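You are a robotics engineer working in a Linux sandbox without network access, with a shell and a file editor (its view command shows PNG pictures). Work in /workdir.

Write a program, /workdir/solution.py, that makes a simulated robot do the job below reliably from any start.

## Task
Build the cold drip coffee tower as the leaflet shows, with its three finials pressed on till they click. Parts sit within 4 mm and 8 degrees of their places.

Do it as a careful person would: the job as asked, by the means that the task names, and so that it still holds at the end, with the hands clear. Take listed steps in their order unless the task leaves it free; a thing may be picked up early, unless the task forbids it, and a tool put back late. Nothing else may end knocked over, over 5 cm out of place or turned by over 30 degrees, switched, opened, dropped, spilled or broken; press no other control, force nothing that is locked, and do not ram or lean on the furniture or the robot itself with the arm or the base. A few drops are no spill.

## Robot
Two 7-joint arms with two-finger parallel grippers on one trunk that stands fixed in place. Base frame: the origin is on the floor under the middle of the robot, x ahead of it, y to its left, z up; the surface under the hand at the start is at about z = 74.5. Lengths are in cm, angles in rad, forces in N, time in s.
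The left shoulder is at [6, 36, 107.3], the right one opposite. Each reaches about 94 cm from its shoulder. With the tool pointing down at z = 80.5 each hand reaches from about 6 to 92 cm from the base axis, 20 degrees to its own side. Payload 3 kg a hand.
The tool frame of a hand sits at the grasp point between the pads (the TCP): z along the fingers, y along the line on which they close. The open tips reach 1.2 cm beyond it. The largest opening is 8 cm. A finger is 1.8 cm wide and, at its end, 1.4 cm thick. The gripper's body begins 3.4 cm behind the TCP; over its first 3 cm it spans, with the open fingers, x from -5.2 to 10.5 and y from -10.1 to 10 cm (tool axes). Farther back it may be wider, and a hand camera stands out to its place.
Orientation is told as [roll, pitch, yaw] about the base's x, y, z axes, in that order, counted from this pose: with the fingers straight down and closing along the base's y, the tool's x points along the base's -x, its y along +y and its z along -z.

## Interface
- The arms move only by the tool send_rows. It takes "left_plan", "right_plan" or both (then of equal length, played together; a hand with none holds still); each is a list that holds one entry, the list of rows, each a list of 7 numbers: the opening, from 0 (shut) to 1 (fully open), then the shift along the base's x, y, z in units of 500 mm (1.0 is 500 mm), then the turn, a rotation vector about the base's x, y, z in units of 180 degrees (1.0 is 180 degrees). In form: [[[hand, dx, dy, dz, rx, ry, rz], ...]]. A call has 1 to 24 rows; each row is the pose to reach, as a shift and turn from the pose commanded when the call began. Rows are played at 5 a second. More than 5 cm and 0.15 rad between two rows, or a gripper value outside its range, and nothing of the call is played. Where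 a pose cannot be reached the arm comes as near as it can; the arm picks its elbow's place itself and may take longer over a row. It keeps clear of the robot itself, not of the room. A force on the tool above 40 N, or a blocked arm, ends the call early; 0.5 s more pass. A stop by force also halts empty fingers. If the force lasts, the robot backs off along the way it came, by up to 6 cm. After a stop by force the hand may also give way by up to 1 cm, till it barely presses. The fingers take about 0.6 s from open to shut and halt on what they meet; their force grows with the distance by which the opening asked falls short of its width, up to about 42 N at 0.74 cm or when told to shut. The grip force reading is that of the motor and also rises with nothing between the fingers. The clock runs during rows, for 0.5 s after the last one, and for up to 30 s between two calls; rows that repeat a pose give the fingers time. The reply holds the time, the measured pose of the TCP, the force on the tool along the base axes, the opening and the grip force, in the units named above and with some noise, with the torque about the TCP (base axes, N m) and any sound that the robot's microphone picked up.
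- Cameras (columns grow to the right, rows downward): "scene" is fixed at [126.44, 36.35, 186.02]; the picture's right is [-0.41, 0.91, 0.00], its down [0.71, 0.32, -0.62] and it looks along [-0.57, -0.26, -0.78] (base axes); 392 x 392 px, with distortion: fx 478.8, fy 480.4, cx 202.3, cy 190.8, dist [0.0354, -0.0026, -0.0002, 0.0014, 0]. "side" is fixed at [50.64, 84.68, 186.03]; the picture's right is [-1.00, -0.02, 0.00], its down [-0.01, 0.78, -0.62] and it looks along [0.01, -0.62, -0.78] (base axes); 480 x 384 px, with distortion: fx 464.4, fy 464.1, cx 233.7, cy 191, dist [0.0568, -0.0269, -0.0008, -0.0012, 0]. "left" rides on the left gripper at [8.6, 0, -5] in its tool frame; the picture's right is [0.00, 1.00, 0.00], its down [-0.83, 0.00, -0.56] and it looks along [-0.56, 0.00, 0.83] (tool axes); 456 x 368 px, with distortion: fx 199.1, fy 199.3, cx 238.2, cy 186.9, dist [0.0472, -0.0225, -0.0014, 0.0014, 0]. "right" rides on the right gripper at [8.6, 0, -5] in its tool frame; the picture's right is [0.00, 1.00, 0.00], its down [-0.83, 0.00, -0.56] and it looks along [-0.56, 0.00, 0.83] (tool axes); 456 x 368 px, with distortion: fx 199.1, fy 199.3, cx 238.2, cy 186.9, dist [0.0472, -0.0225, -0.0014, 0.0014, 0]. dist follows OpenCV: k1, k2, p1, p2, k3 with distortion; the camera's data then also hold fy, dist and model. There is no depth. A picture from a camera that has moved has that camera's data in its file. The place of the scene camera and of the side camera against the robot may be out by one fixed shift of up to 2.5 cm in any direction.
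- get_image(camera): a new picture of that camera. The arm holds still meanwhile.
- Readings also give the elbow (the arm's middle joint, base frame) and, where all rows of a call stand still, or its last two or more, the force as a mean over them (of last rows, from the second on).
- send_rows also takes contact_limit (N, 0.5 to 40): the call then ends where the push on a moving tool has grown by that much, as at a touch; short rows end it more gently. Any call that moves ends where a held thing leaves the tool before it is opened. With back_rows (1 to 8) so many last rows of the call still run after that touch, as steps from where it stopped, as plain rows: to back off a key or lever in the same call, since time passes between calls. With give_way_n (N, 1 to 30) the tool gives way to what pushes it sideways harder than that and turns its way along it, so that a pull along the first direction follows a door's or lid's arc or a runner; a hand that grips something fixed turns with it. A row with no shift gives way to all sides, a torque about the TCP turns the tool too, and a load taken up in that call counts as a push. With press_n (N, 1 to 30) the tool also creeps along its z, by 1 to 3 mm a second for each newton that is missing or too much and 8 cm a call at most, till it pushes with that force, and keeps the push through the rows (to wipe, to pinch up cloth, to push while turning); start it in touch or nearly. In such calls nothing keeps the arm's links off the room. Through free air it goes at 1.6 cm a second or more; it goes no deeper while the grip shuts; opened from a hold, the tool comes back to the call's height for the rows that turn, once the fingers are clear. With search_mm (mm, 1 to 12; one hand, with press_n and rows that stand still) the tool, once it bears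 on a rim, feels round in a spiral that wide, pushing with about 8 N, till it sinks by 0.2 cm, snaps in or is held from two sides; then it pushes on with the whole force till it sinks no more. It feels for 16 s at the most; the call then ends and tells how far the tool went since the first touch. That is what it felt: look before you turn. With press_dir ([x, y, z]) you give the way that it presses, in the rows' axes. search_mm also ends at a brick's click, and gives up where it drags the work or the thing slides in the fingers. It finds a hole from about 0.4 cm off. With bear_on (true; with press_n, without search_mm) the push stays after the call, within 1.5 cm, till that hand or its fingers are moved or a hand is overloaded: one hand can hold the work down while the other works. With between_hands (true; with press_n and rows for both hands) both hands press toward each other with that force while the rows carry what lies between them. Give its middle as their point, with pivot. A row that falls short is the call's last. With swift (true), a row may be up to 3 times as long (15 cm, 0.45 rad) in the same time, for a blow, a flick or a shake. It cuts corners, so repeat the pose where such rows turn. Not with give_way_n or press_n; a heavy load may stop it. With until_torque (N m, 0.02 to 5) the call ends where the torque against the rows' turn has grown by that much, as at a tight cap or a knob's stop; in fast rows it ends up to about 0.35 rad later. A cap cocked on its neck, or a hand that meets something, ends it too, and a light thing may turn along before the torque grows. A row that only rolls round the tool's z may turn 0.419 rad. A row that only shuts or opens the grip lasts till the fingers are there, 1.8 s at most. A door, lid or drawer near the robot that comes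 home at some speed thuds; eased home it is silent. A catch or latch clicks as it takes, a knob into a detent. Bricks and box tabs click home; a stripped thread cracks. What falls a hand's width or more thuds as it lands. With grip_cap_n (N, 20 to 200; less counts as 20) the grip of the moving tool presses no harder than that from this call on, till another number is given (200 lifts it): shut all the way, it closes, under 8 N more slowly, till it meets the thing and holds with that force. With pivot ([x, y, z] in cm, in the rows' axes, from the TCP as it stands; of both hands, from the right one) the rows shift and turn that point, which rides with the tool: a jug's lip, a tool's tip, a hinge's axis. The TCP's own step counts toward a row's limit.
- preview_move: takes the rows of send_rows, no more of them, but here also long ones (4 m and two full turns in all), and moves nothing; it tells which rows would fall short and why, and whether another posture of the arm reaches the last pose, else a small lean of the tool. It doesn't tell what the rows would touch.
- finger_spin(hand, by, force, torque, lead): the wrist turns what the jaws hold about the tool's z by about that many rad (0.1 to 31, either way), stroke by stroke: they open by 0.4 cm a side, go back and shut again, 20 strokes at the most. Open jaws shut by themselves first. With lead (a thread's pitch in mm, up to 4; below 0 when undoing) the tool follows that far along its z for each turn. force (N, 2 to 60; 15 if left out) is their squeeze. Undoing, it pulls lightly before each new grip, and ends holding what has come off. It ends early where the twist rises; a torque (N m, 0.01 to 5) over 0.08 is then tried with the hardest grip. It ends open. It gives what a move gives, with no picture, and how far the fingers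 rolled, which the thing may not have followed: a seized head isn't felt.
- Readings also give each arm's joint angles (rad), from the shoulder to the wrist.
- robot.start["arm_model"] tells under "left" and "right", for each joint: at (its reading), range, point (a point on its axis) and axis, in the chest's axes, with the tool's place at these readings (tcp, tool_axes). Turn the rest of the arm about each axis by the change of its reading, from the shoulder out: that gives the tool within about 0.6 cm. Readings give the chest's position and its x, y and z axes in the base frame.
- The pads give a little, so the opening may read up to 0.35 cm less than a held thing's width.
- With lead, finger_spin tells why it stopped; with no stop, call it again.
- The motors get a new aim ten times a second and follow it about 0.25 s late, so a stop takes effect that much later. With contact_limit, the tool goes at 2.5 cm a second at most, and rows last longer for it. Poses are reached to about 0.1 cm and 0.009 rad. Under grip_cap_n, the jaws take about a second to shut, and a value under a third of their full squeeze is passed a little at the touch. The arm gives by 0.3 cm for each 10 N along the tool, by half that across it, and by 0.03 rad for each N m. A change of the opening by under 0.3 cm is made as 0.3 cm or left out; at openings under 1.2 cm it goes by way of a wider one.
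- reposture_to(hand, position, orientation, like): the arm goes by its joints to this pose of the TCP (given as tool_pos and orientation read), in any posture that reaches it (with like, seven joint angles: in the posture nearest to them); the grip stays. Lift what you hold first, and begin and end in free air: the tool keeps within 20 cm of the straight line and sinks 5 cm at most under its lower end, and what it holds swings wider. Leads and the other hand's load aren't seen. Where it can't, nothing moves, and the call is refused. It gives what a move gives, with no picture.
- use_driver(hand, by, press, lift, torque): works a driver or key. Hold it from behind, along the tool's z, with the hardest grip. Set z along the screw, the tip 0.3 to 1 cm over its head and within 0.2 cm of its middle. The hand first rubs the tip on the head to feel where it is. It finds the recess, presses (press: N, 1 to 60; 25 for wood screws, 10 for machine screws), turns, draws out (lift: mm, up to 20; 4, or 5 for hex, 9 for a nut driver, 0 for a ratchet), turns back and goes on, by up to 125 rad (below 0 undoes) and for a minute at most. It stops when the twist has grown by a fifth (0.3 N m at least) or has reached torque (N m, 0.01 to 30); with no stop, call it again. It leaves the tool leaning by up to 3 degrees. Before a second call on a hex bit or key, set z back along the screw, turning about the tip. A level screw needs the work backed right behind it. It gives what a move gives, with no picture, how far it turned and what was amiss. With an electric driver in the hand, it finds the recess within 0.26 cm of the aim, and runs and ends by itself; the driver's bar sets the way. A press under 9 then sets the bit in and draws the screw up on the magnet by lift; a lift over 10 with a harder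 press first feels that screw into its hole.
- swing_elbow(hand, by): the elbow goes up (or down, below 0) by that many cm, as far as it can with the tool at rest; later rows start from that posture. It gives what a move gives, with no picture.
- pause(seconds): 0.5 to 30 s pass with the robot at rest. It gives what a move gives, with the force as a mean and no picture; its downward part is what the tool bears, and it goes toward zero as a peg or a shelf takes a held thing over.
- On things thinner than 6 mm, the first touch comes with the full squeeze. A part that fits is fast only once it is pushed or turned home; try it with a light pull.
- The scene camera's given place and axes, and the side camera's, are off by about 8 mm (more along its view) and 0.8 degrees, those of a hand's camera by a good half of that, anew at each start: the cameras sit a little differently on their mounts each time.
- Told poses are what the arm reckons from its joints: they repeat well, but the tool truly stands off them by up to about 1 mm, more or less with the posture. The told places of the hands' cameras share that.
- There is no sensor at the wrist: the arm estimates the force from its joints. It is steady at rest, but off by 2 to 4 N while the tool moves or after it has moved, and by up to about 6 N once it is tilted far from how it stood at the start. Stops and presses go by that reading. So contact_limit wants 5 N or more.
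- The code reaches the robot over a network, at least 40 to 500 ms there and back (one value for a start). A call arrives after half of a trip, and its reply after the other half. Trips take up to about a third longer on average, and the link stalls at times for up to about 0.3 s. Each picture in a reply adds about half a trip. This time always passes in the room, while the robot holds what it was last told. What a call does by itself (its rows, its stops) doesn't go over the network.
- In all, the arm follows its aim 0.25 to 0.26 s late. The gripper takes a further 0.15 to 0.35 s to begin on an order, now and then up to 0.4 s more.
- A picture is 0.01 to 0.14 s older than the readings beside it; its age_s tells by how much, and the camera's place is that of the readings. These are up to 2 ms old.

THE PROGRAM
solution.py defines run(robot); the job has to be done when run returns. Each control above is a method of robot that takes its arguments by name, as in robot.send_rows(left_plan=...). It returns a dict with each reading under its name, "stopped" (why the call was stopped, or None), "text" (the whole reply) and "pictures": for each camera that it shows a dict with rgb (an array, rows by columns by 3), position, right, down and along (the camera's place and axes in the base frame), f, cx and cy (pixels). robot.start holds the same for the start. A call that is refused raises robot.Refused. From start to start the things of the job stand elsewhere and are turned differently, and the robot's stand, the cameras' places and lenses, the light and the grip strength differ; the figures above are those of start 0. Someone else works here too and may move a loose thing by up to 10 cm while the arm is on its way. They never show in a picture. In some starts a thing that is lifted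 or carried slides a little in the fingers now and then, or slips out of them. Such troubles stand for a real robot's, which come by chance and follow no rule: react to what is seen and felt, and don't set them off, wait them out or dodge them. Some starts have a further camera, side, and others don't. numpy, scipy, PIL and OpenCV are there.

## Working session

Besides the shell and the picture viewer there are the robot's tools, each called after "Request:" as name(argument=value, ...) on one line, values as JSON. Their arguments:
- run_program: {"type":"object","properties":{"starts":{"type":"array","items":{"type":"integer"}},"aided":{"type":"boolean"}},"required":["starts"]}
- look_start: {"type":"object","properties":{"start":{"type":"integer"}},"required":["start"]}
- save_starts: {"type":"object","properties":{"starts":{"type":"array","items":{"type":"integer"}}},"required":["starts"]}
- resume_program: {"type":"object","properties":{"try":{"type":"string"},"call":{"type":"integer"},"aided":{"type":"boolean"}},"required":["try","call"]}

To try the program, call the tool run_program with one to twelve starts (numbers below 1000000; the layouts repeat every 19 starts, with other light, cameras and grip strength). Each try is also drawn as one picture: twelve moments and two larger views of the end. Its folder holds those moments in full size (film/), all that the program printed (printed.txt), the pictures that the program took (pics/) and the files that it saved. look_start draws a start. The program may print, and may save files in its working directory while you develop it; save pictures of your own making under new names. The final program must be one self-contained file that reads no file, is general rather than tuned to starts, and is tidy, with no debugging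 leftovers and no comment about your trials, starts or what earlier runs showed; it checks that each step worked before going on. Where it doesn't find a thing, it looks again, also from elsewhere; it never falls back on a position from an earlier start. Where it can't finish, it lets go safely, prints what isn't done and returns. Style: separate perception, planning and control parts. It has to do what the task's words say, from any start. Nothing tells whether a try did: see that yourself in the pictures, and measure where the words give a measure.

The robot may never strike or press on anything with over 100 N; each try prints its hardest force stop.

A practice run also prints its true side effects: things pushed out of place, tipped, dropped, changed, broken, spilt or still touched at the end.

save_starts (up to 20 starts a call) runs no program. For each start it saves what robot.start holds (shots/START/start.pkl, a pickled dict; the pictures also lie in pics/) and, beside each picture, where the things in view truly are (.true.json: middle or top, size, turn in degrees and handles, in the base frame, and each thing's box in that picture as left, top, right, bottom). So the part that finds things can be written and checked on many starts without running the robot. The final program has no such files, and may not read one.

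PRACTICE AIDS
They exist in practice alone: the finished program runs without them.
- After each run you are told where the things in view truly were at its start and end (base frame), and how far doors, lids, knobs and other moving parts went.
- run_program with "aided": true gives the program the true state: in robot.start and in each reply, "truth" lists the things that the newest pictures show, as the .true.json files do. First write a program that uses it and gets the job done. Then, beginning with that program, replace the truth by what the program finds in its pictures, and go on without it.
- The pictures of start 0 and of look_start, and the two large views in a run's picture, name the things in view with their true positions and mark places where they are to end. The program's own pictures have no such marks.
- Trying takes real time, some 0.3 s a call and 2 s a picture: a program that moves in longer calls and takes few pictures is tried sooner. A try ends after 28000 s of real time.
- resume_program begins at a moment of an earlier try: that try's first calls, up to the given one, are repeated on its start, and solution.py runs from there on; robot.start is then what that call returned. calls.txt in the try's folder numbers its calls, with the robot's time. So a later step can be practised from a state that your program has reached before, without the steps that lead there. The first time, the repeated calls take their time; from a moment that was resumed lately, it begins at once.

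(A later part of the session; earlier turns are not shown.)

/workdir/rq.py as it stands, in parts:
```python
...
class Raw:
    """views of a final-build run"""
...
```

```bash
cd /workdir && cat src/b_kit.py; cat src/d_fit.py
```

```text
# ======================================================================================
# The kit
# ======================================================================================

TABLE, MAT, BOARD, DARK, LIGHT, BRASS, GLASS, WHITE, SHADE = range(9)
LOOKS_LIKE = {BOARD: [BOARD, DARK], DARK: [DARK, BOARD], LIGHT: [LIGHT, DARK], BRASS: [BRASS, LIGHT, DARK, WHITE],
              GLASS: [GLASS, WHITE], WHITE: [WHITE, GLASS], SHADE: [DARK]}
PIN_CIRCLE = 6.2
PIN_PLACES = PIN_CIRCLE * heading(np.radians([0.0, 120.0, 240.0]))


class Solid:
    """A solid of revolution from its outline: rows of radius, height and the colour up to the next row."""

    STEP, MARGIN = 0.05, 4.0

    def __init__(self, outline, offset=(0, 0, 0)):
        self.corners = np.array(outline, float)[:, :2]
        self.colours = np.array(outline)[:, 2].astype(int)
        self.offset = np.array(offset, float)
        self.sides = np.roll(self.corners, -1, 0) - self.corners
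        self.normals = unit(self.sides[:, ::-1] * [1, -1])
        self.real = (self.corners[:, 0] > 0) | (self.sides[:, 0] > 0)
        self.low = np.array([0, self.corners[:, 1].min() - self.MARGIN])
        self.high = self.corners.max(0) + self.MARGIN
        grid = lattice(*[np.arange(a, b + self.STEP, self.STEP) for a, b in zip(self.low, self.high)])
        distance, inside = np.full(grid.shape[:2], np.inf), np.zeros(grid.shape[:2], bool)
        for start, side in zip(self.corners[self.real], self.sides[self.real]):
            along = np.clip((grid - start) @ side / (side @ side), 0, 1)
            distance = np.minimum(distance, np.linalg.norm(grid - start - along[..., None] * side, axis=-1))
            if side[1]:
                share = (grid[..., 1] + 1e-4 - start[1]) / side[1]
                inside ^= (share >= 0) & (share < 1) & (grid[..., 0] < start[0] + share * side[0])
        self.field = np.where(inside, -distance, distance).astype(np.float32)

    def distance(self, points):
        """Signed distance to the surface."""
        local = points - self.offset.astype(points.dtype)
        row = np.hypot(local[..., 0], local[..., 1]) / self.STEP
        column = (local[..., 2] - float(self.low[1])) / self.STEP
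        rows, columns = self.field.shape
        near_row, near_column = np.minimum(row, rows - 1), np.clip(column, 0, columns - 1)
        beyond = self.STEP * np.hypot(row - near_row, column - near_column)
        return self.field[(near_row + 0.5).astype(int), (near_column + 0.5).astype(int)] + beyond

    def surface(self, spacing):
        """Points spread over the surface, with their normals, colours and areas."""
        points, normals, colours, areas = [], [], [], []
        for k in np.flatnonzero(self.real):
            count = max(1, round(np.linalg.norm(self.sides[k]) / spacing))
            for j in range(count):
                radius, height = self.corners[k] + self.sides[k] * (j + 0.5) / count
                around = max(3, round(2 * np.pi * radius / spacing))
                out = heading((np.arange(around) + 0.5 * j) * 2 * np.pi / around)
                points.append(self.offset + radius * out + height * UP)
                normals.append(self.normals[k, 0] * out + self.normals[k, 1] * UP)
                colours.append(np.full(around, self.colours[k]))
                areas.append(np.full(around, 2 * np.pi * radius * np.linalg.norm(self.sides[k]) / count / around))
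        return [np.concatenate(values) for values in (points, normals, colours, areas)]


@dataclass(eq=False)
class Kind:
    """What all parts of one sort have in common."""
    name: str
    solids: list
    rings: tuple = ()  # further circles that show as edges: radius, height, x, y
    grips: tuple = ()  # where the jaws may close across the axis: height and width
    makeshifts: tuple = ()  # the same, but only good for putting the part by
    rests: tuple = ((0, 0),)  # tilts in degrees at which it may be let go on the table, and at which it then settles
    keyed: bool = False  # whether its turn about its own axis matters

    def __post_init__(self):
        self.radius = self.solids[0].corners[:, 0].max()
        self.height = max(solid.corners[:, 1].max() for solid in self.solids)
        self.middle = UP * self.height / 2
        self.reach = float(np.hypot(self.radius, self.height / 2))
        spacing = np.clip(self.radius / 4, 0.45, 1.3)
        surfaces = [solid.surface(spacing) for solid in self.solids]
        self.skin, self.normals, self.colours, _ = map(np.concatenate, zip(*surfaces))
        labels = np.concatenate([surface[2] + 10 * k for k, surface in enumerate(surfaces)])
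        self.patches = [labels == label for label in np.unique(labels)]  # one for each colour of each solid
        self.colour = int(np.bincount(self.colours)[:SHADE].argmax())

    def rest_height(self, axes):
        """How high the middle is when the part lies on a flat top with its axis along these directions."""
        radius, height = (self.solids[0].corners - [0, self.height / 2]).T
        rise = axes[..., 2:]
        return (radius * np.sqrt(np.maximum(1 - rise ** 2, 0)) - height * rise).max(-1)

    def distance(self, points):
        return np.min([solid.distance(points) for solid in self.solids], 0)


def post_kind(name, body, length, colour):
    outline = [(0, 0, BRASS), (0.98, 0, BRASS), (0.98, 1.65, colour), (0.98, body, colour), (0.48, body, BRASS),
               (0.48, length - 0.2, BRASS), (0.32, length, BRASS), (0, length, BRASS)]
    return Kind(name, [Solid(outline)], grips=((body - 0.6, 2.0), (body - 1.6, 2.0), (body / 2, 2.0)),
                makeshifts=((0.6, 2.0), (body / 4, 2.0), (body * 0.7, 2.0)), rests=((0, 0), (90, 90)))


def vessel_kind(name, nozzle, shoulder, radius, length):
    """A glass with a nozzle and a neck below its shoulder, and a brass band round its mouth."""
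    outline = [*nozzle, (1.65, shoulder - 1.1, GLASS), (1.65, shoulder, GLASS), (radius - 0.2, shoulder, GLASS),
               (radius, shoulder + 0.22, GLASS), (radius, length - 0.3, BRASS), (radius, length, BRASS),
               (radius - 0.23, length, BRASS), (radius - 0.23, length - 0.3, GLASS), (0, length - 0.3, GLASS)]
    return Kind(name, [Solid(outline)], grips=((length - 1.6, 2 * radius), (length - 2.8, 2 * radius)),
                makeshifts=((shoulder + 1.0, 2 * radius), (shoulder + 2.4, 2 * radius)), rests=((90, 90), (70, 90)))


BASE = Kind("base", [
    Solid([(0, 0, SHADE), (8.8, 0, BOARD), (8.8, 1.85, BOARD), (8.45, 2.2, BOARD), (0, 2.2, BOARD)]),
    Solid([(3.22, 2.2, BRASS), (3.67, 2.2, BRASS), (3.67, 2.7, BRASS), (3.22, 2.7, BRASS)]),
    *[Solid([(0, 2.2, BRASS), (0.48, 2.2, BRASS), (0.48, 3.5, BRASS), (0.32, 3.7, BRASS), (0, 3.7, BRASS)], place)
      for place in PIN_PLACES],
], keyed=True)
DECK = Kind("deck", [Solid([(2.02, 0, BOARD), (7.67, 0, BOARD), (7.67, 0.65, BOARD), (7.55, 0.8, BOARD),
                            (2.02, 0.8, BOARD)])], rings=tuple((0.53, 0.8, x, y) for x, y, _ in PIN_PLACES), keyed=True)
SHORT_POST = post_kind("short post", 10.5, 12.7, DARK)
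LONG_POST = post_kind("long post", 12.2, 13.9, LIGHT)
CARAFE = Kind("carafe", [Solid([
    (0, 0, GLASS), (2.8, 0, GLASS), (3.0, 0.2, GLASS), (3.0, 4.92, GLASS), (2.34, 6.45, BOARD), (2.34, 7.11, BOARD),
    (2.16, 7.11, GLASS), (2.32, 7.6, GLASS), (2.08, 7.6, GLASS), (1.93, 7.25, BOARD), (1.93, 6.6, GLASS),
    (0, 6.6, GLASS)])], grips=((4.6, 6.0), (3.6, 6.0)), makeshifts=((0.9, 6.0), (2.2, 6.0)),
    rests=((0, 0), (90, 90), (15, 0), (70, 90)))
GROUNDS_GLASS = vessel_kind("grounds glass", [(0, 0, WHITE), (0.35, 0, WHITE), (0.35, 0.7, WHITE), (1.4, 1.3, GLASS)],
                            2.6, 2.8, 8.9)
FLASK = vessel_kind("flask", [(0, 0, BRASS), (0.2, 0, BRASS), (0.2, 0.8, BRASS), (0.57, 1.0, BRASS),
                              (0.57, 2.35, BRASS), (1.3, 2.7, GLASS)], 4.0, 3.0, 11.9)
STONE = Kind("filter stone", [Solid([
    (0, 0, WHITE), (2.15, 0, WHITE), (2.35, 0.33, WHITE), (2.27, 0.5, WHITE), (0.2, 0.5, GLASS), (0.2, 6.1, GLASS),
    (0.7, 6.1, GLASS), (0.7, 7.0, GLASS), (0.5, 7.2, GLASS), (0, 7.2, GLASS)])],
    grips=((7.25, 1.4), (6.7, 1.4)), makeshifts=((0.3, 4.7),), rests=((0, 0), (20, 0), (104, 104), (80, 104)))
LID = Kind("lid", [Solid([
    (0, 0, BOARD), (2.4, 0, BOARD), (2.7, 0.3, BOARD), (2.7, 0.8, BOARD), (3.08, 0.8, BOARD), (3.08, 1.18, BOARD),
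    (2.9, 1.38, BOARD), (0.88, 1.38, BOARD), (0.88, 2.66, BOARD), (0.6, 3.0, BOARD), (0, 3.0, BOARD)])],
    grips=((2.75, 1.76),), makeshifts=((1.0, 6.16),), rests=((0, 0), (22, 0), (45, 0), (62, 0), (145, 145)))
FINIAL = Kind("finial", [Solid([
    (0, 0, DARK), (0.52, 0, BRASS), (0.98, 0, BRASS), (0.98, 1.27, BRASS), (0.85, 1.55, BRASS), (0.67, 1.79, BRASS),
    (0.33, 2.01, BRASS), (0, 2.1, BRASS)])],
    grips=((1.4, 2.0), (1.15, 2.0)), rests=((0, 0), (90, 90), (17, 0), (107, 90), (159, 90)))
HOLDER = Kind("holder", [Solid([(1.9, 0, LIGHT), (2.7, 0, LIGHT), (2.7, 3.5, LIGHT), (1.9, 3.5, SHADE)])])
PEG = Kind("peg", [Solid([(0, 0, LIGHT), (0.45, 0, LIGHT), (0.45, 1.2, LIGHT), (0, 1.2, LIGHT)])])
CONTENTS = {BASE: 1, DECK: 2, SHORT_POST: 3, LONG_POST: 3, CARAFE: 1, GROUNDS_GLASS: 1, FLASK: 1, STONE: 1, LID: 1,
            FINIAL: 3}


@dataclass(eq=False)
class Part:
    kind: Kind
    pose: np.ndarray
    score: float = 0.0  # how well the pictures bore this pose out, 0 to 1

    @property
    def axis(self):
        return self.pose[:3, 2]

    @property
    def centre(self):
        return self.pose[:3, 3] + self.axis * self.kind.height / 2

    @property
    def reach(self):
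        return self.kind.reach

    def skin(self, count=40):
        """About so many points on the surface."""
        return to_world(self.pose, self.kind.skin[::1 + len(self.kind.skin) // count])

    def distance(self, points):
        return self.kind.distance(to_local(self.pose.astype(points.dtype), points))

    def patches(self, keen):
        """Groups of points on the surface, each with its own material or all that may show within it."""
        skin = to_world(self.pose, self.kind.skin + 0.2 * self.kind.normals)
        groups = [(skin[chosen], self.kind.colours[chosen][0]) for chosen in self.kind.patches]
        return [(points, [own] if keen else LOOKS_LIKE[own]) for points, own in groups if own < SHADE or not keen]


class Prism:
    """A convex section in the local x-z plane, drawn out along y to both sides."""

    def __init__(self, pose, section, half_width):
        self.pose, self.half_width = pose, half_width
        self.section = np.array(section, np.float32)
        self.normals = unit((np.roll(self.section, -1, 0) - self.section)[:, ::-1] * [1, -1]).astype(np.float32)
        middle = (self.section.min(0) + self.section.max(0)) / 2
        self.centre = to_world(pose, np.array([[middle[0], 0, middle[1]]]))[0]
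        self.reach = np.hypot(np.linalg.norm(self.section - middle, axis=1).max(), half_width)

    def distance(self, points):
        local = to_local(self.pose.astype(points.dtype), points)
        faces = (local[..., ::2] @ self.normals.T - (self.section * self.normals).sum(1)).max(-1)
        return np.maximum(faces, np.abs(local[..., 1]) - self.half_width)

    def corners(self):
        return to_world(self.pose, np.array([(x, y * self.half_width, z) for x, z in self.section for y in (-1, 1)]))

    def patches(self, _):
        return [(self.corners(), list(range(BOARD, SHADE)))]


def haze(centre, reach, top):
    """The space up to some height, and to some reach round a place."""
    section = [(-reach, -30), (reach, -30), (reach, 0), (-reach, 0)]
    return Prism(make_pose([centre[0], centre[1], top]), section, reach)


MAT_HEIGHT = 1.0
BATTEN_SECTION, BATTEN_PLACES = [(-4.1, 0), (4.1, 0), (4.1, 1.2), (-4.1, 1.2)], (-3.5 * EY, 3.5 * EY)
LEAFLET_SECTION = [(-0.3, 0), (19.3, 0), (19.3, 1), (16.5, 27.2), (14.7, 27.2), (-0.3, 1)]
LEAFLET_HALF_WIDTH = 21.0


@dataclass
class Bench:
    """What is known of the table and of all that stands on it."""
    height: float
    outline: np.ndarray = None
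    bare: np.ndarray = None  # places where the table or a mat was seen to be empty
    mats: list = field(default_factory=list)
    stands: list = field(default_factory=list)  # the pegs and battens on which posts and decks come
    hazes: list = field(default_factory=list)  # spaces anywhere within which a part may be
    fixtures: list = field(default_factory=list)
    parts: list = field(default_factory=list)

    def without(self, parts):
        return replace(self, parts=[part for part in self.parts if part not in parts])

    def things(self, *without):
        return [thing for thing in self.fixtures + self.parts if not any(thing is other for other in without)]

    def obstacles(self, *without):
        return self.mats + self.stands + self.hazes + self.things(*without)

    def floor(self, points):
        """The height of the table or the mat under these points."""
        level = points * [1, 1, 0] + UP * (self.height + MAT_HEIGHT / 2)
        on_mats = sum((mat.distance(level) < 0 for mat in self.mats), np.zeros(level.shape[:-1]))
        return self.height + MAT_HEIGHT * (on_mats > 0)

    def perch(self, point):
        """The height of the base or the highest deck that lies under a point; 0 if none does."""
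        boards = [part for part in self.parts if part.kind.keyed
                  and np.linalg.norm((point - part.centre)[:2]) < part.kind.radius]
        tops = [part.pose[2, 3] + part.kind.solids[0].corners[:, 1].max() for part in boards]
        return max([top for top in tops if top < point[2]], default=0)

    def inset(self, points):
        """How far within the table's edge these points lie."""
        inward = unit((np.roll(self.outline, -1, 0) - self.outline)[:, ::-1] * [-1, 1])
        return (points[..., :2] @ inward.T - (self.outline * inward).sum(1)).min(-1)


@dataclass(eq=False)
class Seat:
    """A place in the tower."""
    kind: Kind
    place: np.ndarray  # of the part's origin, in the frame of the base
    entry: float = 0.0  # how far the part goes down from where it may first touch
    supports: tuple = ()  # the seats of the parts that guide it
    part: Part = None
    pressed: bool = False


class Tower:
    """The seats in the steps of the leaflet, and the parts that sit in them."""

    def __init__(self, base):
        self.foot = Seat(BASE, 0 * UP, part=base)
        carafe = Seat(CARAFE, 2.2 * UP, 0.5, (self.foot,))
        short_posts = [Seat(SHORT_POST, place + 2.2 * UP, 1.5, (self.foot,)) for place in PIN_PLACES]
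        lower_deck = Seat(DECK, 12.7 * UP, 2.2, short_posts)
        glass = Seat(GROUNDS_GLASS, 10.9 * UP, 2.6, (lower_deck,))
        stone = Seat(STONE, 13.9 * UP, 5.9, (glass,))
        long_posts = [Seat(LONG_POST, post.place + 11.3 * UP, 1.4, (post,)) for post in short_posts]
        upper_deck = Seat(DECK, 25.7 * UP, 1.7, long_posts)
        finials = [Seat(FINIAL, post.place + 13.15 * UP, 0.75, (post,)) for post in long_posts]
        flask = Seat(FLASK, 22.5 * UP, 4.0, (upper_deck,))
        lid = Seat(LID, 33.5 * UP, 0.8, (flask,))
        self.steps = [[carafe], short_posts, [lower_deck], [glass], [stone], long_posts, [upper_deck], finials,
                      [flask], [lid]]
        self.seats = [self.foot, *itertools.chain(*self.steps)]

    def parts(self):
        return [seat.part for seat in self.seats if seat.part]

    def ideal(self, seat):
        return self.foot.part.pose @ make_pose(seat.place)

    def goal(self, seat):
        """Where a part belongs, given how the parts that guide it sit."""
        guides = [other for other in seat.supports if other.part]
        offsets = [other.part.pose[:3, 3] - self.ideal(other)[:3, 3] for other in guides] or [0 * UP]
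        return shifted(self.ideal(seat), np.mean(offsets, 0) * [1, 1, 0])

    def vacant(self):
        """The seats that are next to be filled."""
        free = ([seat for seat in step if not seat.part] for step in self.steps)
        return next(filter(None, free), [])

    def top(self):
        return max(part.pose[2, 3] + part.kind.height for part in self.parts())

    def admit(self, part, seat):
        """Enters a part in a seat if it sits there, and tells whether it does."""
        ideal = Part(seat.kind, self.goal(seat))
        off, lean = (0.75, 0.7) if seat.kind is FINIAL else (0.4, 0.12)  # a finial can be set upright on its pin
        if np.linalg.norm(part.centre - ideal.centre) > off or angle_between(part.axis, UP) > lean:
            return False
        part.pose, seat.part = shifted(ideal.pose, (part.centre - ideal.centre) * [1, 1, 0]), part
        return True

    def take_out(self, part):
        """Frees the part's seat, if it has one. Gives how far it has to rise to come free."""
        for seat in self.seats:
            if seat.part is part:
                seat.part = None
                return seat.entry + 1.8
        return 0

    def last_in(self):
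        """The parts that can be taken out again, in the order for that."""
        filled = [seat for seat in self.seats[:0:-1] if seat.part]
        return [seat.part for seat in itertools.takewhile(lambda seat: not seat.pressed, filled)]

    def distance(self, points):
        """How far these points lie from the tower's axis."""
        return np.linalg.norm((points - self.foot.part.centre)[..., :2], axis=-1)


# ---- Fitting a part to the edges in pictures -----------------------------------------

COARSE_TO_FINE, FINE = (3.0, 2.0, 1.2, 0.8, 0.6), (1.2, 0.8, 0.6)  # how far off an edge may be, in pixels
SIGHT_STEPS = np.r_[0.15, 0.3, 0.5, 0.75, np.arange(1.0, 8, 0.5), np.arange(8.0, 30, 0.8)].astype(np.float32)


def hidden(points, eye, things):
    """Which of the points lie behind one of the things, seen from the eye."""
    lengths = np.linalg.norm(eye - points, axis=1)
    towards = (eye - points) / lengths[:, None]
    covered = np.zeros(len(points), bool)
    for thing in things:
        along = np.clip(((thing.centre - points) * towards).sum(1), 0, lengths)
        near = ~covered & (np.linalg.norm(points + along[:, None] * towards - thing.centre, axis=1) < thing.reach)
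        if near.any():
            first, last = along[near].min() - thing.reach, along[near].max() + thing.reach
            steps = np.minimum(SIGHT_STEPS[(SIGHT_STEPS > first) & (SIGHT_STEPS < last)], lengths[near, None] - 2)
            probes = (points[near, None] + steps[..., None] * towards[near, None]).astype(np.float32)
            covered[near] = (thing.distance(probes) < -0.06).any(1)
    return covered


def load_of(view):
    """The part that the hand held when the picture was taken, as a list."""
    return [Part(view.load.kind, view.tool @ view.load.pose)] if view.load else []


def circle(radius, centre, spacing):
    """Points on a level circle, with their tangents and their outward directions."""
    count = int(np.clip(2 * np.pi * radius / spacing, 10, 64))
    out = heading(np.arange(count) * 2 * np.pi / count)
    return centre + radius * out, np.cross(UP, out), out


def contour(kind, eye, spacing):
    """Where the part has edges when seen from the eye, in its own frame: points and tangents."""
    points, tangents = [], []
    for solid in kind.solids:
        rel = eye - solid.offset
        off_axis, bearing = max(np.hypot(*rel[:2]), 1e-6), np.arctan2(rel[1], rel[0])
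        for k, (radius, height) in enumerate(solid.corners):
            normal, before = solid.normals[k], solid.normals[k - 1]
            bend = before[0] * normal[1] - before[1] * normal[0]
            if radius > 0 and (bend > 0.1 or solid.colours[k] != solid.colours[k - 1]):
                at, along, out = circle(radius, solid.offset + height * UP, spacing)
                facing = [((n[0] * out + n[1] * UP) * (eye - at)).sum(1) > 0 for n in (normal, before)]
                crisp = bend > 0.65 or solid.colours[k] != solid.colours[k - 1]
                shows = facing[0] | facing[1] if crisp else facing[0] ^ facing[1]
                points.append(at[shows])
                tangents.append(along[shows])
            length = np.linalg.norm(solid.sides[k])
            if solid.real[k] and normal[0] > 0.3 and length > 0.3:
                count = max(1, round(length / spacing))
                radii, heights = (solid.corners[k] + np.outer(np.arange(count) + 0.5, solid.sides[k]) / count).T
                cosine = (radii - normal[1] * (rel[2] - heights) / normal[0]) / off_axis
                exists = np.abs(cosine) < 0.95
                for sign in (-1, 1):
                    out = heading(bearing + sign * np.arccos(cosine[exists]))
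                    points.append(solid.offset + radii[exists, None] * out + heights[exists, None] * UP)
                    tangents.append((solid.sides[k, 0] * out + solid.sides[k, 1] * UP) / length)
    for radius, height, x, y in kind.rings:
        at, along, _ = circle(radius, np.array([x, y, height]), spacing / 2)
        points.append(at)
        tangents.append(along)
    return np.concatenate(points), np.concatenate(tangents)


def visible_contour(parts, carrier, view, things):
    """The stretches of the parts' contours that this view shows: points and tangents in the carrier's frame."""
    points, tangents, placed = [], [], [Part(part.kind, carrier @ part.pose) for part in parts]
    for part, there in zip(parts, placed):
        spacing = max(0.2, 4.5 * np.linalg.norm(view.eye - there.centre) / view.focal[0])
        at, along = contour(part.kind, to_local(there.pose, view.eye), spacing)
        points.append(to_world(part.pose, at))
        tangents.append(along @ part.pose[:3, :3].T)
    points, tangents = np.concatenate(points), np.concatenate(tangents)
    world = to_world(carrier, points)
    shows = view.shows(view.project(world))
    shows[shows] = ~hidden(world[shows], view.eye, placed + things)
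    return points[shows], tangents[shows]


def edge_image(view):
    """The picture in channels in which a step's size tells how plain an edge is."""
    if view.edges is None:
        red, green, blue = np.moveaxis(np.sqrt(view.rgb.astype(np.float32) + 8), -1, 0)
        view.edges = np.dstack([(red + green + blue) / 3, 1.5 * (red - green), green - blue])
    return view.edges


def find_edges(view, points, tangents, span):
    """Searches across the contour. Gives its normals in the picture and the three best edges for each point."""
    pixels = view.project(points)
    along = unit(view.project(points + 0.01 * tangents) - pixels)
    across = along[:, ::-1] * [1, -1]
    offsets = np.arange(-span - 1.25, span + 1.3, 0.5)
    lines = pixels[:, None] + offsets[:, None] * across[:, None]
    strips = lines[:, :, None] + np.array([[-1.0], [0], [1]]) * along[:, None, None]
    values = sample(edge_image(view), strips, cv2.INTER_CUBIC).mean(2)
    step = np.linalg.norm(values[:, 3:] - values[:, :-3], axis=-1)
    before, middle, after = step[:, :-2], step[:, 1:-1], step[:, 2:]
    peaks = np.where((middle > before) & (middle >= after), middle, 0)
    where = offsets[1:-4] + 0.75 + 0.25 * (before - after) / np.minimum(before - 2 * middle + after, -1e-6)
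    best = np.argsort(-peaks, axis=1)[:, :3]
    strength = np.take_along_axis(peaks, best, 1) ** 2
    return across, np.take_along_axis(where, best, 1) * (strength > 0), strength / (strength + 0.6 ** 2)


def pixel_slopes(view, points, across):
    """How far a point's image moves along the normal for each cm that it moves along x, y, z."""
    moved = view.project(points[:, None] + 0.01 * np.eye(3)) - view.project(points)[:, None]
    return (moved * across[:, None]).sum(-1) / 0.01


def fit_parts(parts, views, things, stiffness, blurs=COARSE_TO_FINE, carriers=None):
    """Moves parts as one rigid body till their contours lie on the edges in the views.

    The stiffness ties them to where they are: 6 x 6, for a shift of the first one's middle and
    a turn about that. With carriers, one pose for each view, their poses are relative to these.
    Gives the motion and the share of the contours that lies on edges.
    """
    screens = [things + ([] if carriers else load_of(view)) for view in views]
    carriers, pivot, motion = carriers or [np.eye(4)] * len(views), parts[0].centre, np.eye(4)
    for stage, blur in enumerate(blurs):
        if stage in (0, 2):
            contours = [visible_contour(parts, c @ motion, view, s) for view, c, s in zip(views, carriers, screens)]
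        centre, found = to_world(motion, pivot[None])[0], []
        for view, carrier, (points, tangents) in zip(views, carriers, contours):
            if len(points):
                placed = carrier @ motion
                world = to_world(placed, points)
                across, offsets, strengths = find_edges(view, world, tangents @ placed[:3, :3].T, np.ceil(2.5 * blur))
                slopes = pixel_slopes(view, world, across) @ carrier[:3, :3]
                found.append((np.c_[slopes, np.cross(to_world(motion, points) - centre, slopes)], offsets, strengths))
        if not found:
            return np.eye(4), 0.0
        rows, offsets, strengths = map(np.concatenate, zip(*found))
        drift, change = np.r_[centre - pivot, rotvec(motion[:3, :3])], np.zeros(6)
        for _ in range(4):
            likeness = strengths * np.exp(-0.5 * ((offsets - (rows @ change)[:, None]) / blur) ** 2)
            weights = likeness / (likeness.sum(1, keepdims=True) + 0.15) / max(blur, 0.8) ** 2
            change = np.linalg.solve((rows.T * weights.sum(1)) @ rows + stiffness,
                                     rows.T @ (weights * offsets).sum(1) - stiffness @ drift)
        axes = turn(change[3:]) @ motion[:3, :3]
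        motion = make_pose(centre + change[:3] - axes @ pivot, axes)
    return motion, float(likeness.max(1).mean())


def spring(shifts, turns, lever=(0, 0, 0)):
    """A stiffness from how far a pose may be off along and about the three axes, at a lever from the middle."""
    carry = np.eye(6)
    carry[:3, 3:] = np.cross(lever, np.eye(3))
    return carry.T @ np.diag(1 / np.r_[np.broadcast_to(shifts, 3), np.broadcast_to(turns, 3)] ** 2) @ carry
```

```bash
cd /workdir && cat rq.py; cat t83.py; cat t84.py; cat t85.py; cat t82.py; cat devtail.py
```

```text
from dev import *
import glob,json
class Raw:
    """views of a final-build run"""
    def __init__(s,d):
        s.F=sorted([f for f in glob.glob('runs/'+d+'/pics/*.png') if not os.path.basename(f).startswith('000')],key=lambda f:int(os.path.basename(f).split('_')[0]))
        s.side=[os.path.basename(f)[:-4].split('_')[1] for f in s.F]; s.mount={}
        f=f'cache/raw_{d}.pkl'
        if not os.path.exists(f):
            n=s.side.index('right'); k=n
            while s.side[k]=='right' and k<n+9: k+=1
            pickle.dump({'left':m.calibrate([s.view(i,8.) for i in range(n)],74.5)[0],'right':m.calibrate([s.view(i,8.) for i in range(n,k)],74.5)[0]},open(f,'wb'))
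        s.mount=pickle.load(open(f,'rb'))
    def view(s,n,gap=3.6,load=None):
        pic=json.load(open(s.F[n][:-3]+'json')); pic['rgb']=np.ascontiguousarray(cv2.imread(s.F[n])[...,::-1])
        v=m.View(pic,s.mount.get(s.side[n],np.eye(4)),gap,load); v.n=n; return v
def ideal(x,y,yaw,upto):
    base=m.Part(m.BASE,m.make_pose([x,y,74.45],m.turn(m.UP*np.radians(yaw+90)))); T=m.Tower(base)
    for s in T.seats[1:upto]: s.part=m.Part(s.kind,T.ideal(s))
    return T
import glob,os,cv2,sys,numpy as np
d='runs/'+sys.argv[1]
F=sorted([f for f in glob.glob(d+'/pics/*.png') if not os.path.basename(f).startswith('000')],key=lambda f:int(os.path.basename(f).split('_')[0]))
a,b,step,cols,w=map(int,sys.argv[2:7]); rows=[]
for k in range(a,min(b,len(F)),step):
    im=cv2.resize(cv2.imread(F[k]),(w,w*368//456),interpolation=cv2.INTER_AREA); cv2.putText(im,f'{k}',(3,16),0,0.55,(0,255,255),2); rows.append(im)
while len(rows)%cols: rows.append(rows[0]*0)
cv2.imwrite('v/seq.png',np.vstack([np.hstack(rows[i:i+cols]) for i in range(0,len(rows),cols)]))
from rq import *
R=Raw('039_start129'); T=ideal(52.6,9.2,-103,11)
posts=[s.part for s in T.seats[8:11]]; print([p.centre for p in posts])
p=min(posts,key=lambda p:np.linalg.norm(p.centre[:2]-[58.6,7.8])); ims=[]
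for n in (114,115,116,121,122,123,124,125,126,133,134,135,136,141,142,151):
    v=R.view(n); im=crop(v,[p],[],300,pad=1.05); cv2.putText(im,f'{n}{R.side[n][0]}',(3,16),0,0.55,(0,255,255),2); ims.append(im)
    print(n,R.F[n][-14:],v.tool[:3,3],v.tool[:3,2])
cv2.imwrite('v/seq.png',np.vstack([np.hstack(ims[i:i+4]) for i in range(0,16,4)]))
from rq import *
R=Raw('039_start129'); T=ideal(52.6,9.2,-103,9)
p=T.seats[8].part; tip=p.pose[:3,3]+13.9*m.UP
for n in (121,122,123,124,125,126):
    v=R.view(n); print(n,'tip in tool',m.to_local(v.tool,tip[None])[0],'gap',m.hand_gaps(v.tool[None],m.hand_spheres(2),[p],74.5), m.hand_gaps(m.shifted(v.tool,-2.1*m.UP)[None],m.hand_spheres(3.6),[p],74.5))
for ns in ((125,126),(141,142),(151,152)):
    V=[R.view(n) for n in ns]; best=(0,)
    for a in np.arange(0,6.28,0.26):
      for t in (0.1,0.17,0.25,0.33):
        q=m.Part(p.kind,m.shifted(p.pose,0.2*m.UP)@m.make_pose(axes=m.turn(t*m.heading(a))))
        mo,s=m.fit_parts([q],V,[],m.spring(0.3,0.05))
        if s>best[0]: best=(s,m.Part(p.kind,mo@q.pose))
    q=best[1]; print(ns,round(best[0],2),q.pose[:3,3],q.axis,np.degrees(np.arccos(q.axis[2])))
cv2.imwrite('v/seq.png',np.vstack([np.hstack([cv2.resize(cv2.imread(R.F[n]),None,fx=1.5,fy=1.5) for n in r]) for r in ((123,124),(125,126))]))
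import glob,os,cv2,sys,numpy as np
rows=[]
for s in sys.argv[2:]:
    d=f'runs/{sys.argv[1]}_start{s}'
    F=sorted(glob.glob(d+'/pics/*.png'),key=lambda f:int(os.path.basename(f).split('_')[0]))
    for k in (-17,-16,-15,-12):
        im=cv2.resize(cv2.imread(F[k]),(304,245)); cv2.putText(im,s,(5,238),0,0.7,(0,255,255),2); rows.append(im)
cv2.imwrite('v/ends.png',np.vstack([np.hstack(rows[i:i+4]) for i in range(0,len(rows),4)]))


# DEV ----------------------------------------------------------------------------------
import time as _t, pickle as _p, traceback as _tb, builtins as _b
np.set_printoptions(precision=2, suppress=True, linewidth=200)
_N={'drip tower base':BASE,'drip carafe':CARAFE,'short tower post':SHORT_POST,'long tower post':LONG_POST,'tower deck':DECK,'grounds glass':GROUNDS_GLASS,'filter stone':STONE,'water flask':FLASK,'flask lid':LID,'finial':FINIAL}
_KN={v:k for k,v in list(globals().items()) if isinstance(v,Kind)}
_S=dict(truth=[],n=0,t=0,log=[],calls=0,f=None,b=None)
def _w(*a):
    print(f"{_S['t']:.0f}s c{_S['calls']} p{_S['n']}",*a,file=_S['f'],flush=True)
def _pk(p): return p and (_KN[p.kind],p.pose.copy(),p.score)
def _err(p):
    T=[t for t in _S['truth'] if _N.get(t['name']) is p.kind]
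    if not T: return f'{p.centre} t{np.degrees(np.arccos(np.clip(p.axis[2],-1,1))):.0f} s{p.score:.2f} notruth'
    t=min(T,key=lambda t:np.linalg.norm(p.centre-t['centre']))
    s=f"{p.centre} err{p.centre-t['centre']} t{np.degrees(np.arccos(np.clip(p.axis[2],-1,1))):.1f}/{t['tilt']} s{p.score:.2f}"
    if p.kind.keyed: s+=f" dyaw{(np.degrees(np.arctan2(p.pose[1,0],p.pose[0,0]))-t['yaw']-90+60)%120-60:.1f}"
    return s
class _R:
    def __init__(s,r): s.r=r; s.start=r.start; s.Refused=r.Refused
    def __getattr__(s,k):
        def f(**kw):
            try: o=getattr(s.r,k)(**kw)
            except s.Refused as e: _w('REFUSED',k,e); raise
            _S['calls']+=1; _S['t']=o.get('time_s',_S['t'])
            if k=='get_image':
                t=o.get('truth') or []; _S['truth']=t['things'] if isinstance(t,dict) else t
                _S['pic']={a:b for a,b in o['pictures'][kw['camera']].items() if a!='rgb'}
            ex=[x for x in o['text'].split('\n') if x and not x.startswith(('left_','right_','chest','time_s','left joints','right joints','stopped','every row','stops so far'))] if k!='get_image' else []
            if o['stopped'] or ex:
                side='left' if 'left_plan' in kw else 'right'
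                _w('   ',k,(o['stopped'] or '')[:90],str(ex)[:230],o.get(side+'_tool_pos'),o.get(side+'_force'),o.get(side+'_finger_gap'))
            if k=='reposture_to': _w('REPOSTURE',kw['hand'])
            return o
        return f
def _hook(c,name,after=None,before=None):
    o=getattr(c,name) if isinstance(c,type) else c[name]
    def f(*a,**k):
        if before: before(*a,**k)
        r=o(*a,**k)
        if after: after(r,*a,**k)
        return r
    if isinstance(c,type): setattr(c,name,f)
    else: c[name]=f
def _look(v,arm):
    v.n=_S['n']; _S['n']+=1
    _S['log'].append(dict(ev='view',n=v.n,side=arm.side,pic=_S['pic'],mount=arm.mount,gap=arm.gap,load=_pk(arm.load),truth=_S['truth'],joints=arm.joints,call=_S['calls']))
def _ev(ev,views=(),**k):
    B=_S['b']; bench=B.bench
    _S['log'].append(dict(ev=ev,views=[v.n for v in views],parts=[_pk(p) for p in bench.parts],fix=[_pk(p) if isinstance(p,Part) else (p.pose,p.section,p.half_width) for p in bench.fixtures],
        mats=[(p.pose,p.section,p.half_width) for p in bench.mats],outline=bench.outline,height=bench.height,bare=bench.bare if ev=='survey' else None,
        seats=[bench.parts.index(s.part) if s.part in bench.parts else None for s in B.tower.seats] if B.tower else None,**k))
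def _held(arm): return Part(arm.load.kind,arm.pose@arm.load.pose,arm.load.score)
_hook(Arm,'look',_look)
_hook(Builder,'__init__',lambda r,b,robot:_S.update(b=b))
_hook(Builder,'survey',lambda r,b:(_ev('survey'),_w('survey',b.bench.height,[(p.kind.name[:5],round(p.score,2)) for p in b.bench.parts+b.bench.fixtures if isinstance(p,Part)])))
_hook(globals(),'find_again',before=lambda p,v,bench:_ev('inspect',v,part=bench.parts.index(p)),after=lambda r,p,v,bench:_w('inspect',p.kind.name,len(v),_err(r) if r else 'NONE','moved %.1f'%np.linalg.norm(r.centre-p.centre) if r else ''))
_hook(Builder,'confirm',before=lambda b,p,v:_ev('confirm',v,part=b.bench.parts.index(p)),after=lambda r,b,p,v:_w('  confirm',_err(p)))
_hook(Builder,'pick',before=lambda b,arm,p,mv,v:_w('PICK',p.kind.name,arm.side,'c%.1f'%mv.cost,'ball' if mv.as_ball else 'seat' if mv.seat else 'rest','lean %.0f'%np.degrees(angle_between(mv.take[:3,2],-UP)),'slant %.0f'%np.degrees(angle_between(mv.take[:3,2],-p.axis))),after=lambda r,b,arm,*a:_w('  gap',arm.gap,'q',arm.joints))
_hook(Builder,'recover',before=lambda b:_p.dump(_S['log'],open('log.pkl','wb')))
_hook(globals(),'fit_tower',before=lambda t,g,v,b:_ev('tower',v,guides=[t.seats.index(s) for s in g]),after=lambda r,t,g,v,b:_w('  tower',r,'%.2f'%_S['tshare'],[_err(s.part) for s in g][:1]))
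_hook(globals(),'fit_parts',after=lambda r,p,*a,**k:p[0].kind is BASE and _S.update(tshare=r[1]))
_hook(globals(),'find_tower',before=lambda t,v,b:_ev('findtower',v),after=lambda r,t,v,b:_w('FINDTOWER',r,_err(t.foot.part)))
_hook(globals(),'find_parts',before=lambda w,v,bench,known,lo,hi,*a,**k:_S['b'].bench is bench and _ev('find',v,wanted={_KN[a]:b for a,b in w.items()},lo=lo,hi=hi))
def _play(r,arm,path,**k):
    if len(path)>3 and not r:
        q=arm.chain.follow(path[None],_S['q0'])[0][0,-1]; d=np.abs(q-arm.joints).max()
        _S['log'].append(dict(ev='play',side=arm.side,q0=_S['q0'],q1=arm.joints,path=path.astype('f4')))
_hook(Arm,'play',before=lambda arm,path,**k:_S.update(q0=arm.joints),after=_play)
def _elb(r,arm):
    if np.abs(arm.joints-_S['qe']).max()>1e-9: _w('  elbow',_S['qe'],arm.joints,arm.pose[:3,3]-_S['pe'])
_hook(Arm,'raise_elbow',before=lambda arm:_S.update(qe=arm.joints,pe=arm.pose[:3,3]),after=_elb)
_hook(globals(),"fit_load",before=lambda l,v,th,d:_ev("load",v,load=_pk(l),down=d),after=lambda r,l,v,th,d:_w('  load',r.pose[:3,3]-l.pose[:3,3],np.degrees(rotvec(r.pose[:3,:3]@l.pose[:3,:3].T)),'s%.2f'%r.score))
_hook(Builder,'sink',before=lambda b,arm,t:arm.load and _w('  over',_err(_held(arm)),'lean %.0f'%np.degrees(angle_between(arm.pose[:3,2],-UP))),after=lambda r,b,arm,t:_w('  left %.2f'%r))
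_hook(globals(),'is_gone',after=lambda r,p,v,b:r and (_ev('gone',v,part=b.parts.index(p)),_w('GONE',p.kind.name,_err(p))))
_hook(Builder,'check_seat',before=lambda b,arm,p,s:_ev('seat',part=b.bench.parts.index(p),seat=b.tower.seats.index(s),first=_S['n']),after=lambda r,b,arm,p,s:_w('SEATED',p.kind.name,_err(p),'cpu %.0f'%_t.process_time()))
_hook(Builder,'drag',before=lambda b,i,s,e:_w('DRAG',i,s[:3,3],(e-s)[:3,3]),after=lambda r,b,i,s,e:_w('  dragged',b.arms[i].pose[:3,3]))
_hook(Builder,'ease',after=lambda r,b,arm:_w('EASE',r,arm.pose[:3,3],arm.joints))
_hook(Builder,'put_back',after=lambda r,b,arm:_w('PUTBACK',r))
_hook(Builder,'blocker_of',after=lambda r,b,p:_w('BLOCKER',p.kind.name,r and r.kind.name))
_hook(Builder,'put_by',after=lambda r,b,arm,g:_w('PUTBY',r.kind.name,r.centre,r.axis))
_hook(Builder,'search_near',after=lambda r,b,p:_w('search_near',p.kind.name,[_err(q) for q in b.known(p.kind)]))
_hook(Builder,'search_table',after=lambda r,b:(_ev('search'),_w('search_table',{k.name:len(b.known(k)) for k in CONTENTS if len(b.known(k))<CONTENTS[k]})))
_hook(Builder,'travel',after=lambda r,b,arm,end,then=None:r or _w('NOWAY',arm.side,arm.pose[:3,3],end[:3,3],end[:3,2],arm.joints))
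_hook(Builder,'retrace',after=lambda r,b,arm:_w('RETRACE',r))
_hook(Mishap,'__init__',lambda r,s,msg:_w('MISHAP',msg))
_run=run
def run(robot):
    _S['f']=open('dev.txt','w')
    try: _run(_R(robot))
    except Exception: _w(_tb.format_exc()); print(_tb.format_exc()[-600:])
    _w('END cpu %.0f'%_t.process_time()); _p.dump(_S['log'],open('log.pkl','wb'))
```

```bash
cd /workdir && ls runs/039_start129 && cat runs/039_start129/printed.txt | head -40; python - <<'E'
from rq import *
R=Raw('039_start129')
for n in range(119,128): print(n,R.F[n])
E
head -5 runs/039_start129/calls.txt | cut -c1-300; wc -l runs/039_start129/calls.txt; cat src/k_arm.py; sed -n 1,60p src/i_clear.py
```

```text
calls.txt
film
film.png
pics
printed.txt
solution.py
Trying again: the deck does not sit in its place
Trying again: the deck does not sit in its place
Trying again: the deck is not where it was
Giving up: no deck is to be found
Not done: deck, finial, flask, lid.
119 runs/039_start129/pics/467_right.png
120 runs/039_start129/pics/469_right.png
121 runs/039_start129/pics/475_right.png
122 runs/039_start129/pics/479_right.png
123 runs/039_start129/pics/482_right.png
124 runs/039_start129/pics/484_right.png
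125 runs/039_start129/pics/489_right.png
126 runs/039_start129/pics/492_right.png
127 runs/039_start129/pics/496_right.png
1 1.2 s send_rows
2 2.9 s send_rows
3 3.4 s preview_move
4 6.7 s send_rows
5 7.3 s preview_move
914 runs/039_start129/calls.txt
# ======================================================================================
# Control
# ======================================================================================

class Mishap(Exception):
    """Something went otherwise than planned; the step may be tried again."""


class Impasse(Exception):
    """The job can't be finished."""


class Arm:
    """One arm with its gripper and its camera."""

    WIDEST, EMPTY = 8.0, 0.45

    def __init__(self, robot, side):
        self.robot, self.side, self.sign = robot, side, 1 if side == "left" else -1
        chest = make_pose(robot.start["chest position"], np.transpose(robot.start["chest axes"]))
        self.chain = Chain(robot.start["arm_model"][side], chest)
        self.mount = np.eye(4)  # how the camera sits against its told place
        self.offset = np.zeros(3)  # from the tool's reading to its place as the camera's data give it
        self.opening, self.snaps = 1.0, 0
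        self.load = None  # the part in the hand, with its pose in the tool's frame
        self.source = None  # that part as it lay before
        self.width = 0.0  # of that part where it was taken
        self.first_down = UP  # the way down then, in the tool's axes
        self.trail = []  # the paths by which it came
        self.load_views = []  # the newest pictures since the part was taken
        self.read(robot.start)

    def read(self, reply):
        axes = Rotation.from_euler("xyz", reply[f"{self.side}_orientation"]).as_matrix() @ TOOL_DOWN
        self.pose = make_pose(reply[f"{self.side}_tool_pos"] + self.offset, axes)
        self.joints = np.array(reply[f"{self.side}_joint angles"])
        self.gap = reply[f"{self.side}_finger_gap"]
        self.snaps += any(line.startswith("heard") and ("snap" in line or "click" in line)
                          for line in reply["text"].splitlines())
        return reply["stopped"]

    def held(self):
        return Part(self.load.kind, self.pose @ self.load.pose)

    def rows(self, path, origin):
        """The rows for a path; their turns run on smoothly past half a turn."""
        turns = rotvec(path[:, :3, :3] @ origin[:3, :3].T)
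        for k in range(1, len(turns)):
            same = turns[k] + 2 * np.pi * np.outer([0, -1, 1], unit(turns[k]))
            turns[k] = same[np.argmin(np.linalg.norm(same - turns[k - 1], axis=1))]
        return np.c_[np.full(len(path), self.opening), (path[:, :3, 3] - origin[:3, 3]) / 50, turns / np.pi]

    def send(self, rows, **options):
        """Plays rows and tells why they were stopped, if they were."""
        stopped = self.read(self.robot.send_rows(**{f"{self.side}_plan": [np.asarray(rows).tolist()]}, **options))
        if self.load and (self.gap < self.EMPTY or "left the tool" in (stopped or "")):
            raise Mishap(f"the {self.load.kind.name} slipped out of the {self.side} hand")
        return stopped

    def stand(self, count=1, **options):
        return self.send([[self.opening, 0, 0, 0, 0, 0, 0]] * count, **options)

    def play(self, path, **options):
        origin = self.pose
        while len(path):
            rows = self.rows(path[:23], origin)
            steps = np.pi * np.linalg.norm(np.diff(rows[:, 4:], axis=0), axis=1)
            count = 1 + int(np.argmax(np.r_[(steps > 0.148) | (np.linalg.norm(rows[1:, 4:], axis=1) > 0.97), True]))
            stopped = self.send(np.r_[rows[:count], rows[count - 1:count]], **options)
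            if stopped:
                return stopped
            origin, path = path[count - 1], path[count:]
        return None

    def go(self, pose, stride=4.0, **options):
        """Goes straight to a pose, by the stride in each row."""
        return self.play(path_through(self.pose, pose, stride=stride), **options)

    def is_at(self, pose, within=0.5):
        return (np.linalg.norm(self.pose[:3, 3] - pose[:3, 3]) < within
                and np.linalg.norm(rotvec(self.pose[:3, :3] @ pose[:3, :3].T)) < within / 10)

    def can_follow(self, path):
        few = path[np.unique(np.linspace(0, len(path) - 1, 24).round().astype(int))]
        try:
            reply = self.robot.preview_move(**{f"{self.side}_plan": [self.rows(few, self.pose).tolist()]})
        except self.robot.Refused:
            return False
        return "fall short" not in reply["text"]

    def set_gap(self, gap):
        if self.opening != gap / self.WIDEST:
            self.opening = gap / self.WIDEST
            self.stand()

    def shut_on(self, width):
        """Closes the jaws in steps, so that they meet a part of this width gently."""
        self.opening = 0.0
        gaps = [gap for gap in width + np.arange(1.2, -0.5, -0.4) if gap > 1.3]
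        self.send([[gap / self.WIDEST, 0, 0, 0, 0, 0, 0] for gap in gaps + [0]])

    def raise_elbow(self):
        """The elbow sags as the hand turns to and fro; this brings it back up while the tool stays."""
        easy, able = self.chain.solve(self.chain.forward(self.joints[None])[2], self.joints[None], 10, ease=0.4)
        high, now = self.chain.forward(np.r_[easy, [self.joints]])[0][:, 3, 2]
        if able[0] and high > now + 1.5:
            self.read(self.robot.swing_elbow(hand=self.side, by=float(high - now)))

    def is_contorted(self, by=1.3):
        """Whether the joints are far from the easy posture for the tool's pose."""
        return np.abs(self.joints - self.chain.reach(self.pose[None])[0][0]).max() > by

    def reposture(self, pose):
        """Goes to a pose by the joints, into an easy posture."""
        orientation = Rotation.from_matrix(pose[:3, :3] @ TOOL_DOWN).as_euler("xyz")
        like = self.chain.reach(pose[None])[0][0]
        self.read(self.robot.reposture_to(hand=self.side, position=pose[:3, 3].tolist(),
                                          orientation=orientation.tolist(), like=like.tolist()))

    def look(self):
        picture = self.robot.get_image(camera=self.side)["pictures"][self.side]
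        view = View(picture, self.mount, self.gap, self.load)
        self.offset = self.offset + view.tool[:3, 3] - self.pose[:3, 3]
        self.pose = view.tool
        self.load_views = self.load_views[-2:] + [view] if self.load else []
        return view


# ---- Keeping clear -------------------------------------------------------------------

FAR = 3.0  # gaps wider than this are all the same


def spheres(xs, ys, depths, radius):
    """A block of spheres in the tool's frame: x, y, z and radius. Depths count back from the TCP."""
    return lattice(xs, ys, -np.array(depths), [radius]).reshape(-1, 4)


HAND_BODY = np.concatenate([
    spheres([-1.0, 1.0], np.linspace(-9.3, 9.3, 12), [4.4], 1.35),  # palm
    spheres([-1.1, 1.1], np.linspace(-8.3, 8.3, 6), [7.8], 2.6),
    spheres([0.0], [-8.5, 8.5], [11.0], 3.6),  # cable
    spheres([-3.9], [-2.4, 0, 2.4], [5.4, 7.0], 1.8),  # box opposite the camera
    spheres([9.0], [-0.9, 0.9], [6.5], 2.5),  # camera
    spheres([5.5], [0.0], [8.2], 2.0),
    spheres([0.0], [0.0], [12.5, 15.5], 5.0),  # flange
    spheres([0.0], [-5.5, 5.5], [13.0], 4.3),
    spheres([0.0], [0.0], [20.7], 6.5),
])
# The forearm bulges to one side of the wrist: how far back, how far aside, radius.
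FOREARM = np.array([(0, 0, 7), (0, 7.5, 7), (8, 6.5, 7), (16, 3, 7.5), (25, 0, 7.5)])


def finger_spheres(gap):
    return np.concatenate([block for side in (-1, 1) for block in (
        spheres([-0.7, 0, 0.7], side * (gap / 2 + np.array([0.2, 1.25])), [-1.0, -0.3, 0.4], 0.3),
        spheres([0.0], side * (gap / 2 + np.array([0.95, 1.3])), [1.3], 0.95),
        spheres([0.0], side * (gap / 2 + np.array([0.95, 1.8])), [2.6], 0.95))])


def hand_spheres(gap, load=None):
    """The hand at an opening, and the part in it."""
    blocks = [HAND_BODY, finger_spheres(gap)]
    if load:
        blocks.append(np.pad(load.skin(90), ((0, 0), (0, 1))))
    return np.concatenate(blocks)


def gaps_to(points, radii, things, table_z):
    """For each set of spheres, its gap to the table and to each thing."""
    points, radii = points.astype(np.float32), np.asarray(radii, np.float32)
    radii = np.broadcast_to(radii, points.shape[:2])
    low, high = (points - radii[..., None]).min(1), (points + radii[..., None]).max(1)
    gaps = np.full((len(points), 1 + len(things)), FAR)
    gaps[:, 0] = low[:, 2] - table_z
    for k, thing in enumerate(things, 1):
        near = np.linalg.norm(np.clip(thing.centre, low, high) - thing.centre, axis=1) < thing.reach + FAR
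        if near.any():
            gaps[near, k] = (thing.distance(points[near]) - radii[near]).min(1)
    return np.minimum(gaps, FAR)


def hand_gaps(tools, hand, things, table_z):
    """For each pose of the tool, the hand's gap to the table and to each thing."""
    return gaps_to(to_world(tools, hand[..., :3]), hand[..., 3], things, table_z)


def arm_gaps(chain, joints, things, table_z):
```

```bash
cd /workdir && sed -n 478,494p runs/039_start129/calls.txt; cat > solution.py <<'E'
import numpy as np
def run(robot):
    print(robot.start["text"][:900])
    for cam in ("scene","side","right"):
        try:
            o=robot.get_image(camera=cam)
        except robot.Refused as e:
            print(e); continue
        t=o.get("truth") or []
        t=t["things"] if isinstance(t,dict) else t
        print(cam,[(x["name"],x["centre"],x.get("tilt")) for x in t if "long" in x["name"]])
E
```

```text
478 913.4 s send_rows
479 913.8 s get_image
480 914.6 s preview_move
481 920.3 s send_rows
482 923.9 s send_rows
483 925.0 s preview_move
484 928.5 s send_rows
485 929.0 s get_image
486 929.7 s preview_move
487 931.8 s send_rows
488 932.2 s get_image
489 933.1 s preview_move
490 935.0 s send_rows
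491 936.6 s send_rows
492 937.0 s get_image
493 940.1 s send_rows
494 940.6 s get_image
```

Request:
resume_program(try="039_start129", call=485, aided=true)

```text
start 129: the program ran to its end; ended at 931 s after 3 calls; force stops 0; side effects: none; picture: runs/040_start129/film.png
truly, at the start (base frame, cm): drip tower base middle [52.6, 9.2, 76.3], turned -103.0 degrees; drip carafe middle [56.4, 29.7, 79.3], turned 67.0 degrees; short tower post middle [65.2, 35.0, 81.8], turned -95.0 degrees; long tower post middle [63.0, -8.0, 82.4], turned -90.0 degrees; short tower post middle [64.8, 30.5, 81.8], turned -95.0 degrees; long tower post middle [63.0, -12.5, 82.4], turned -90.0 degrees; short tower post middle [64.4, 26.0, 81.8], turned -95.0 degrees; long tower post middle [63.0, -17.0, 82.4], turned -90.0 degrees; tower deck middle [49.4, 43.5, 77.1], turned -95.0 degrees; tower deck middle [46.5, -24.2, 77.1], turned -90.0 degrees; grounds glass middle [60.9, 55.3, 77.7], turned 154.0 degrees; filter stone middle [40.0, 29.9, 79.1], turned 146.0 degrees; water flask middle [63.3, -35.4, 80.4], turned 16.0 degrees; flask lid middle [54.5, -10.5, 77.0], turned -90.0 degrees; finial middle [58.5, -3.1, 75.5], turned -10.0 degrees; finial middle [44.4, -14.1, 76.5], turned -93.0 degrees
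truly, at the end (base frame, cm): drip tower base middle [52.6, 9.2, 76.3], turned -103.0 degrees; drip carafe middle [52.6, 9.2, 80.5], turned 50.0 degrees; short tower post middle [58.6, 7.8, 83.1], turned -54.0 degrees; long tower post middle [57.5, 6.4, 95.4], turned -154.0 degrees; short tower post middle [48.4, 4.7, 83.0], turned -132.0 degrees; long tower post middle [48.4, 4.7, 94.9], turned -98.0 degrees; short tower post middle [50.8, 15.1, 83.0], turned -104.0 degrees; long tower post middle [50.8, 15.1, 95.0], turned -51.0 degrees; tower deck middle [49.4, 43.5, 77.1], turned -95.0 degrees; tower deck middle [52.6, 9.2, 87.6], turned 137.0 degrees; grounds glass middle [52.6, 9.3, 89.8], turned 96.0 degrees; filter stone middle [52.6, 9.3, 92.0], turned 148.0 degrees; water flask middle [63.3, -35.4, 80.4], turned 16.0 degrees; flask lid middle [54.5, -10.5, 77.0], turned -90.0 degrees; finial middle [79.0, -42.1, 75.5], turned -33.0 degrees; finial middle [44.4, -14.1, 76.5], turned -93.0 degrees
taken
scene [('long tower post', [57.5, 6.4, 95.4], 16), ('long tower post', [48.4, 4.7, 94.9], 0), ('long tower post', [50.8, 15.1, 95.0], 0)]
side [('long tower post', [57.5, 6.4, 95.4], 16), ('long tower post', [48.4, 4.7, 94.9], 0), ('long tower post', [50.8, 15.1, 95.0], 0)]
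right [('long tower post', [57.5, 6.4, 95.4], 16), ('long tower post', [48.4, 4.7, 94.9], 0), ('long tower post', [50.8, 15.1, 95.0], 0)]
```

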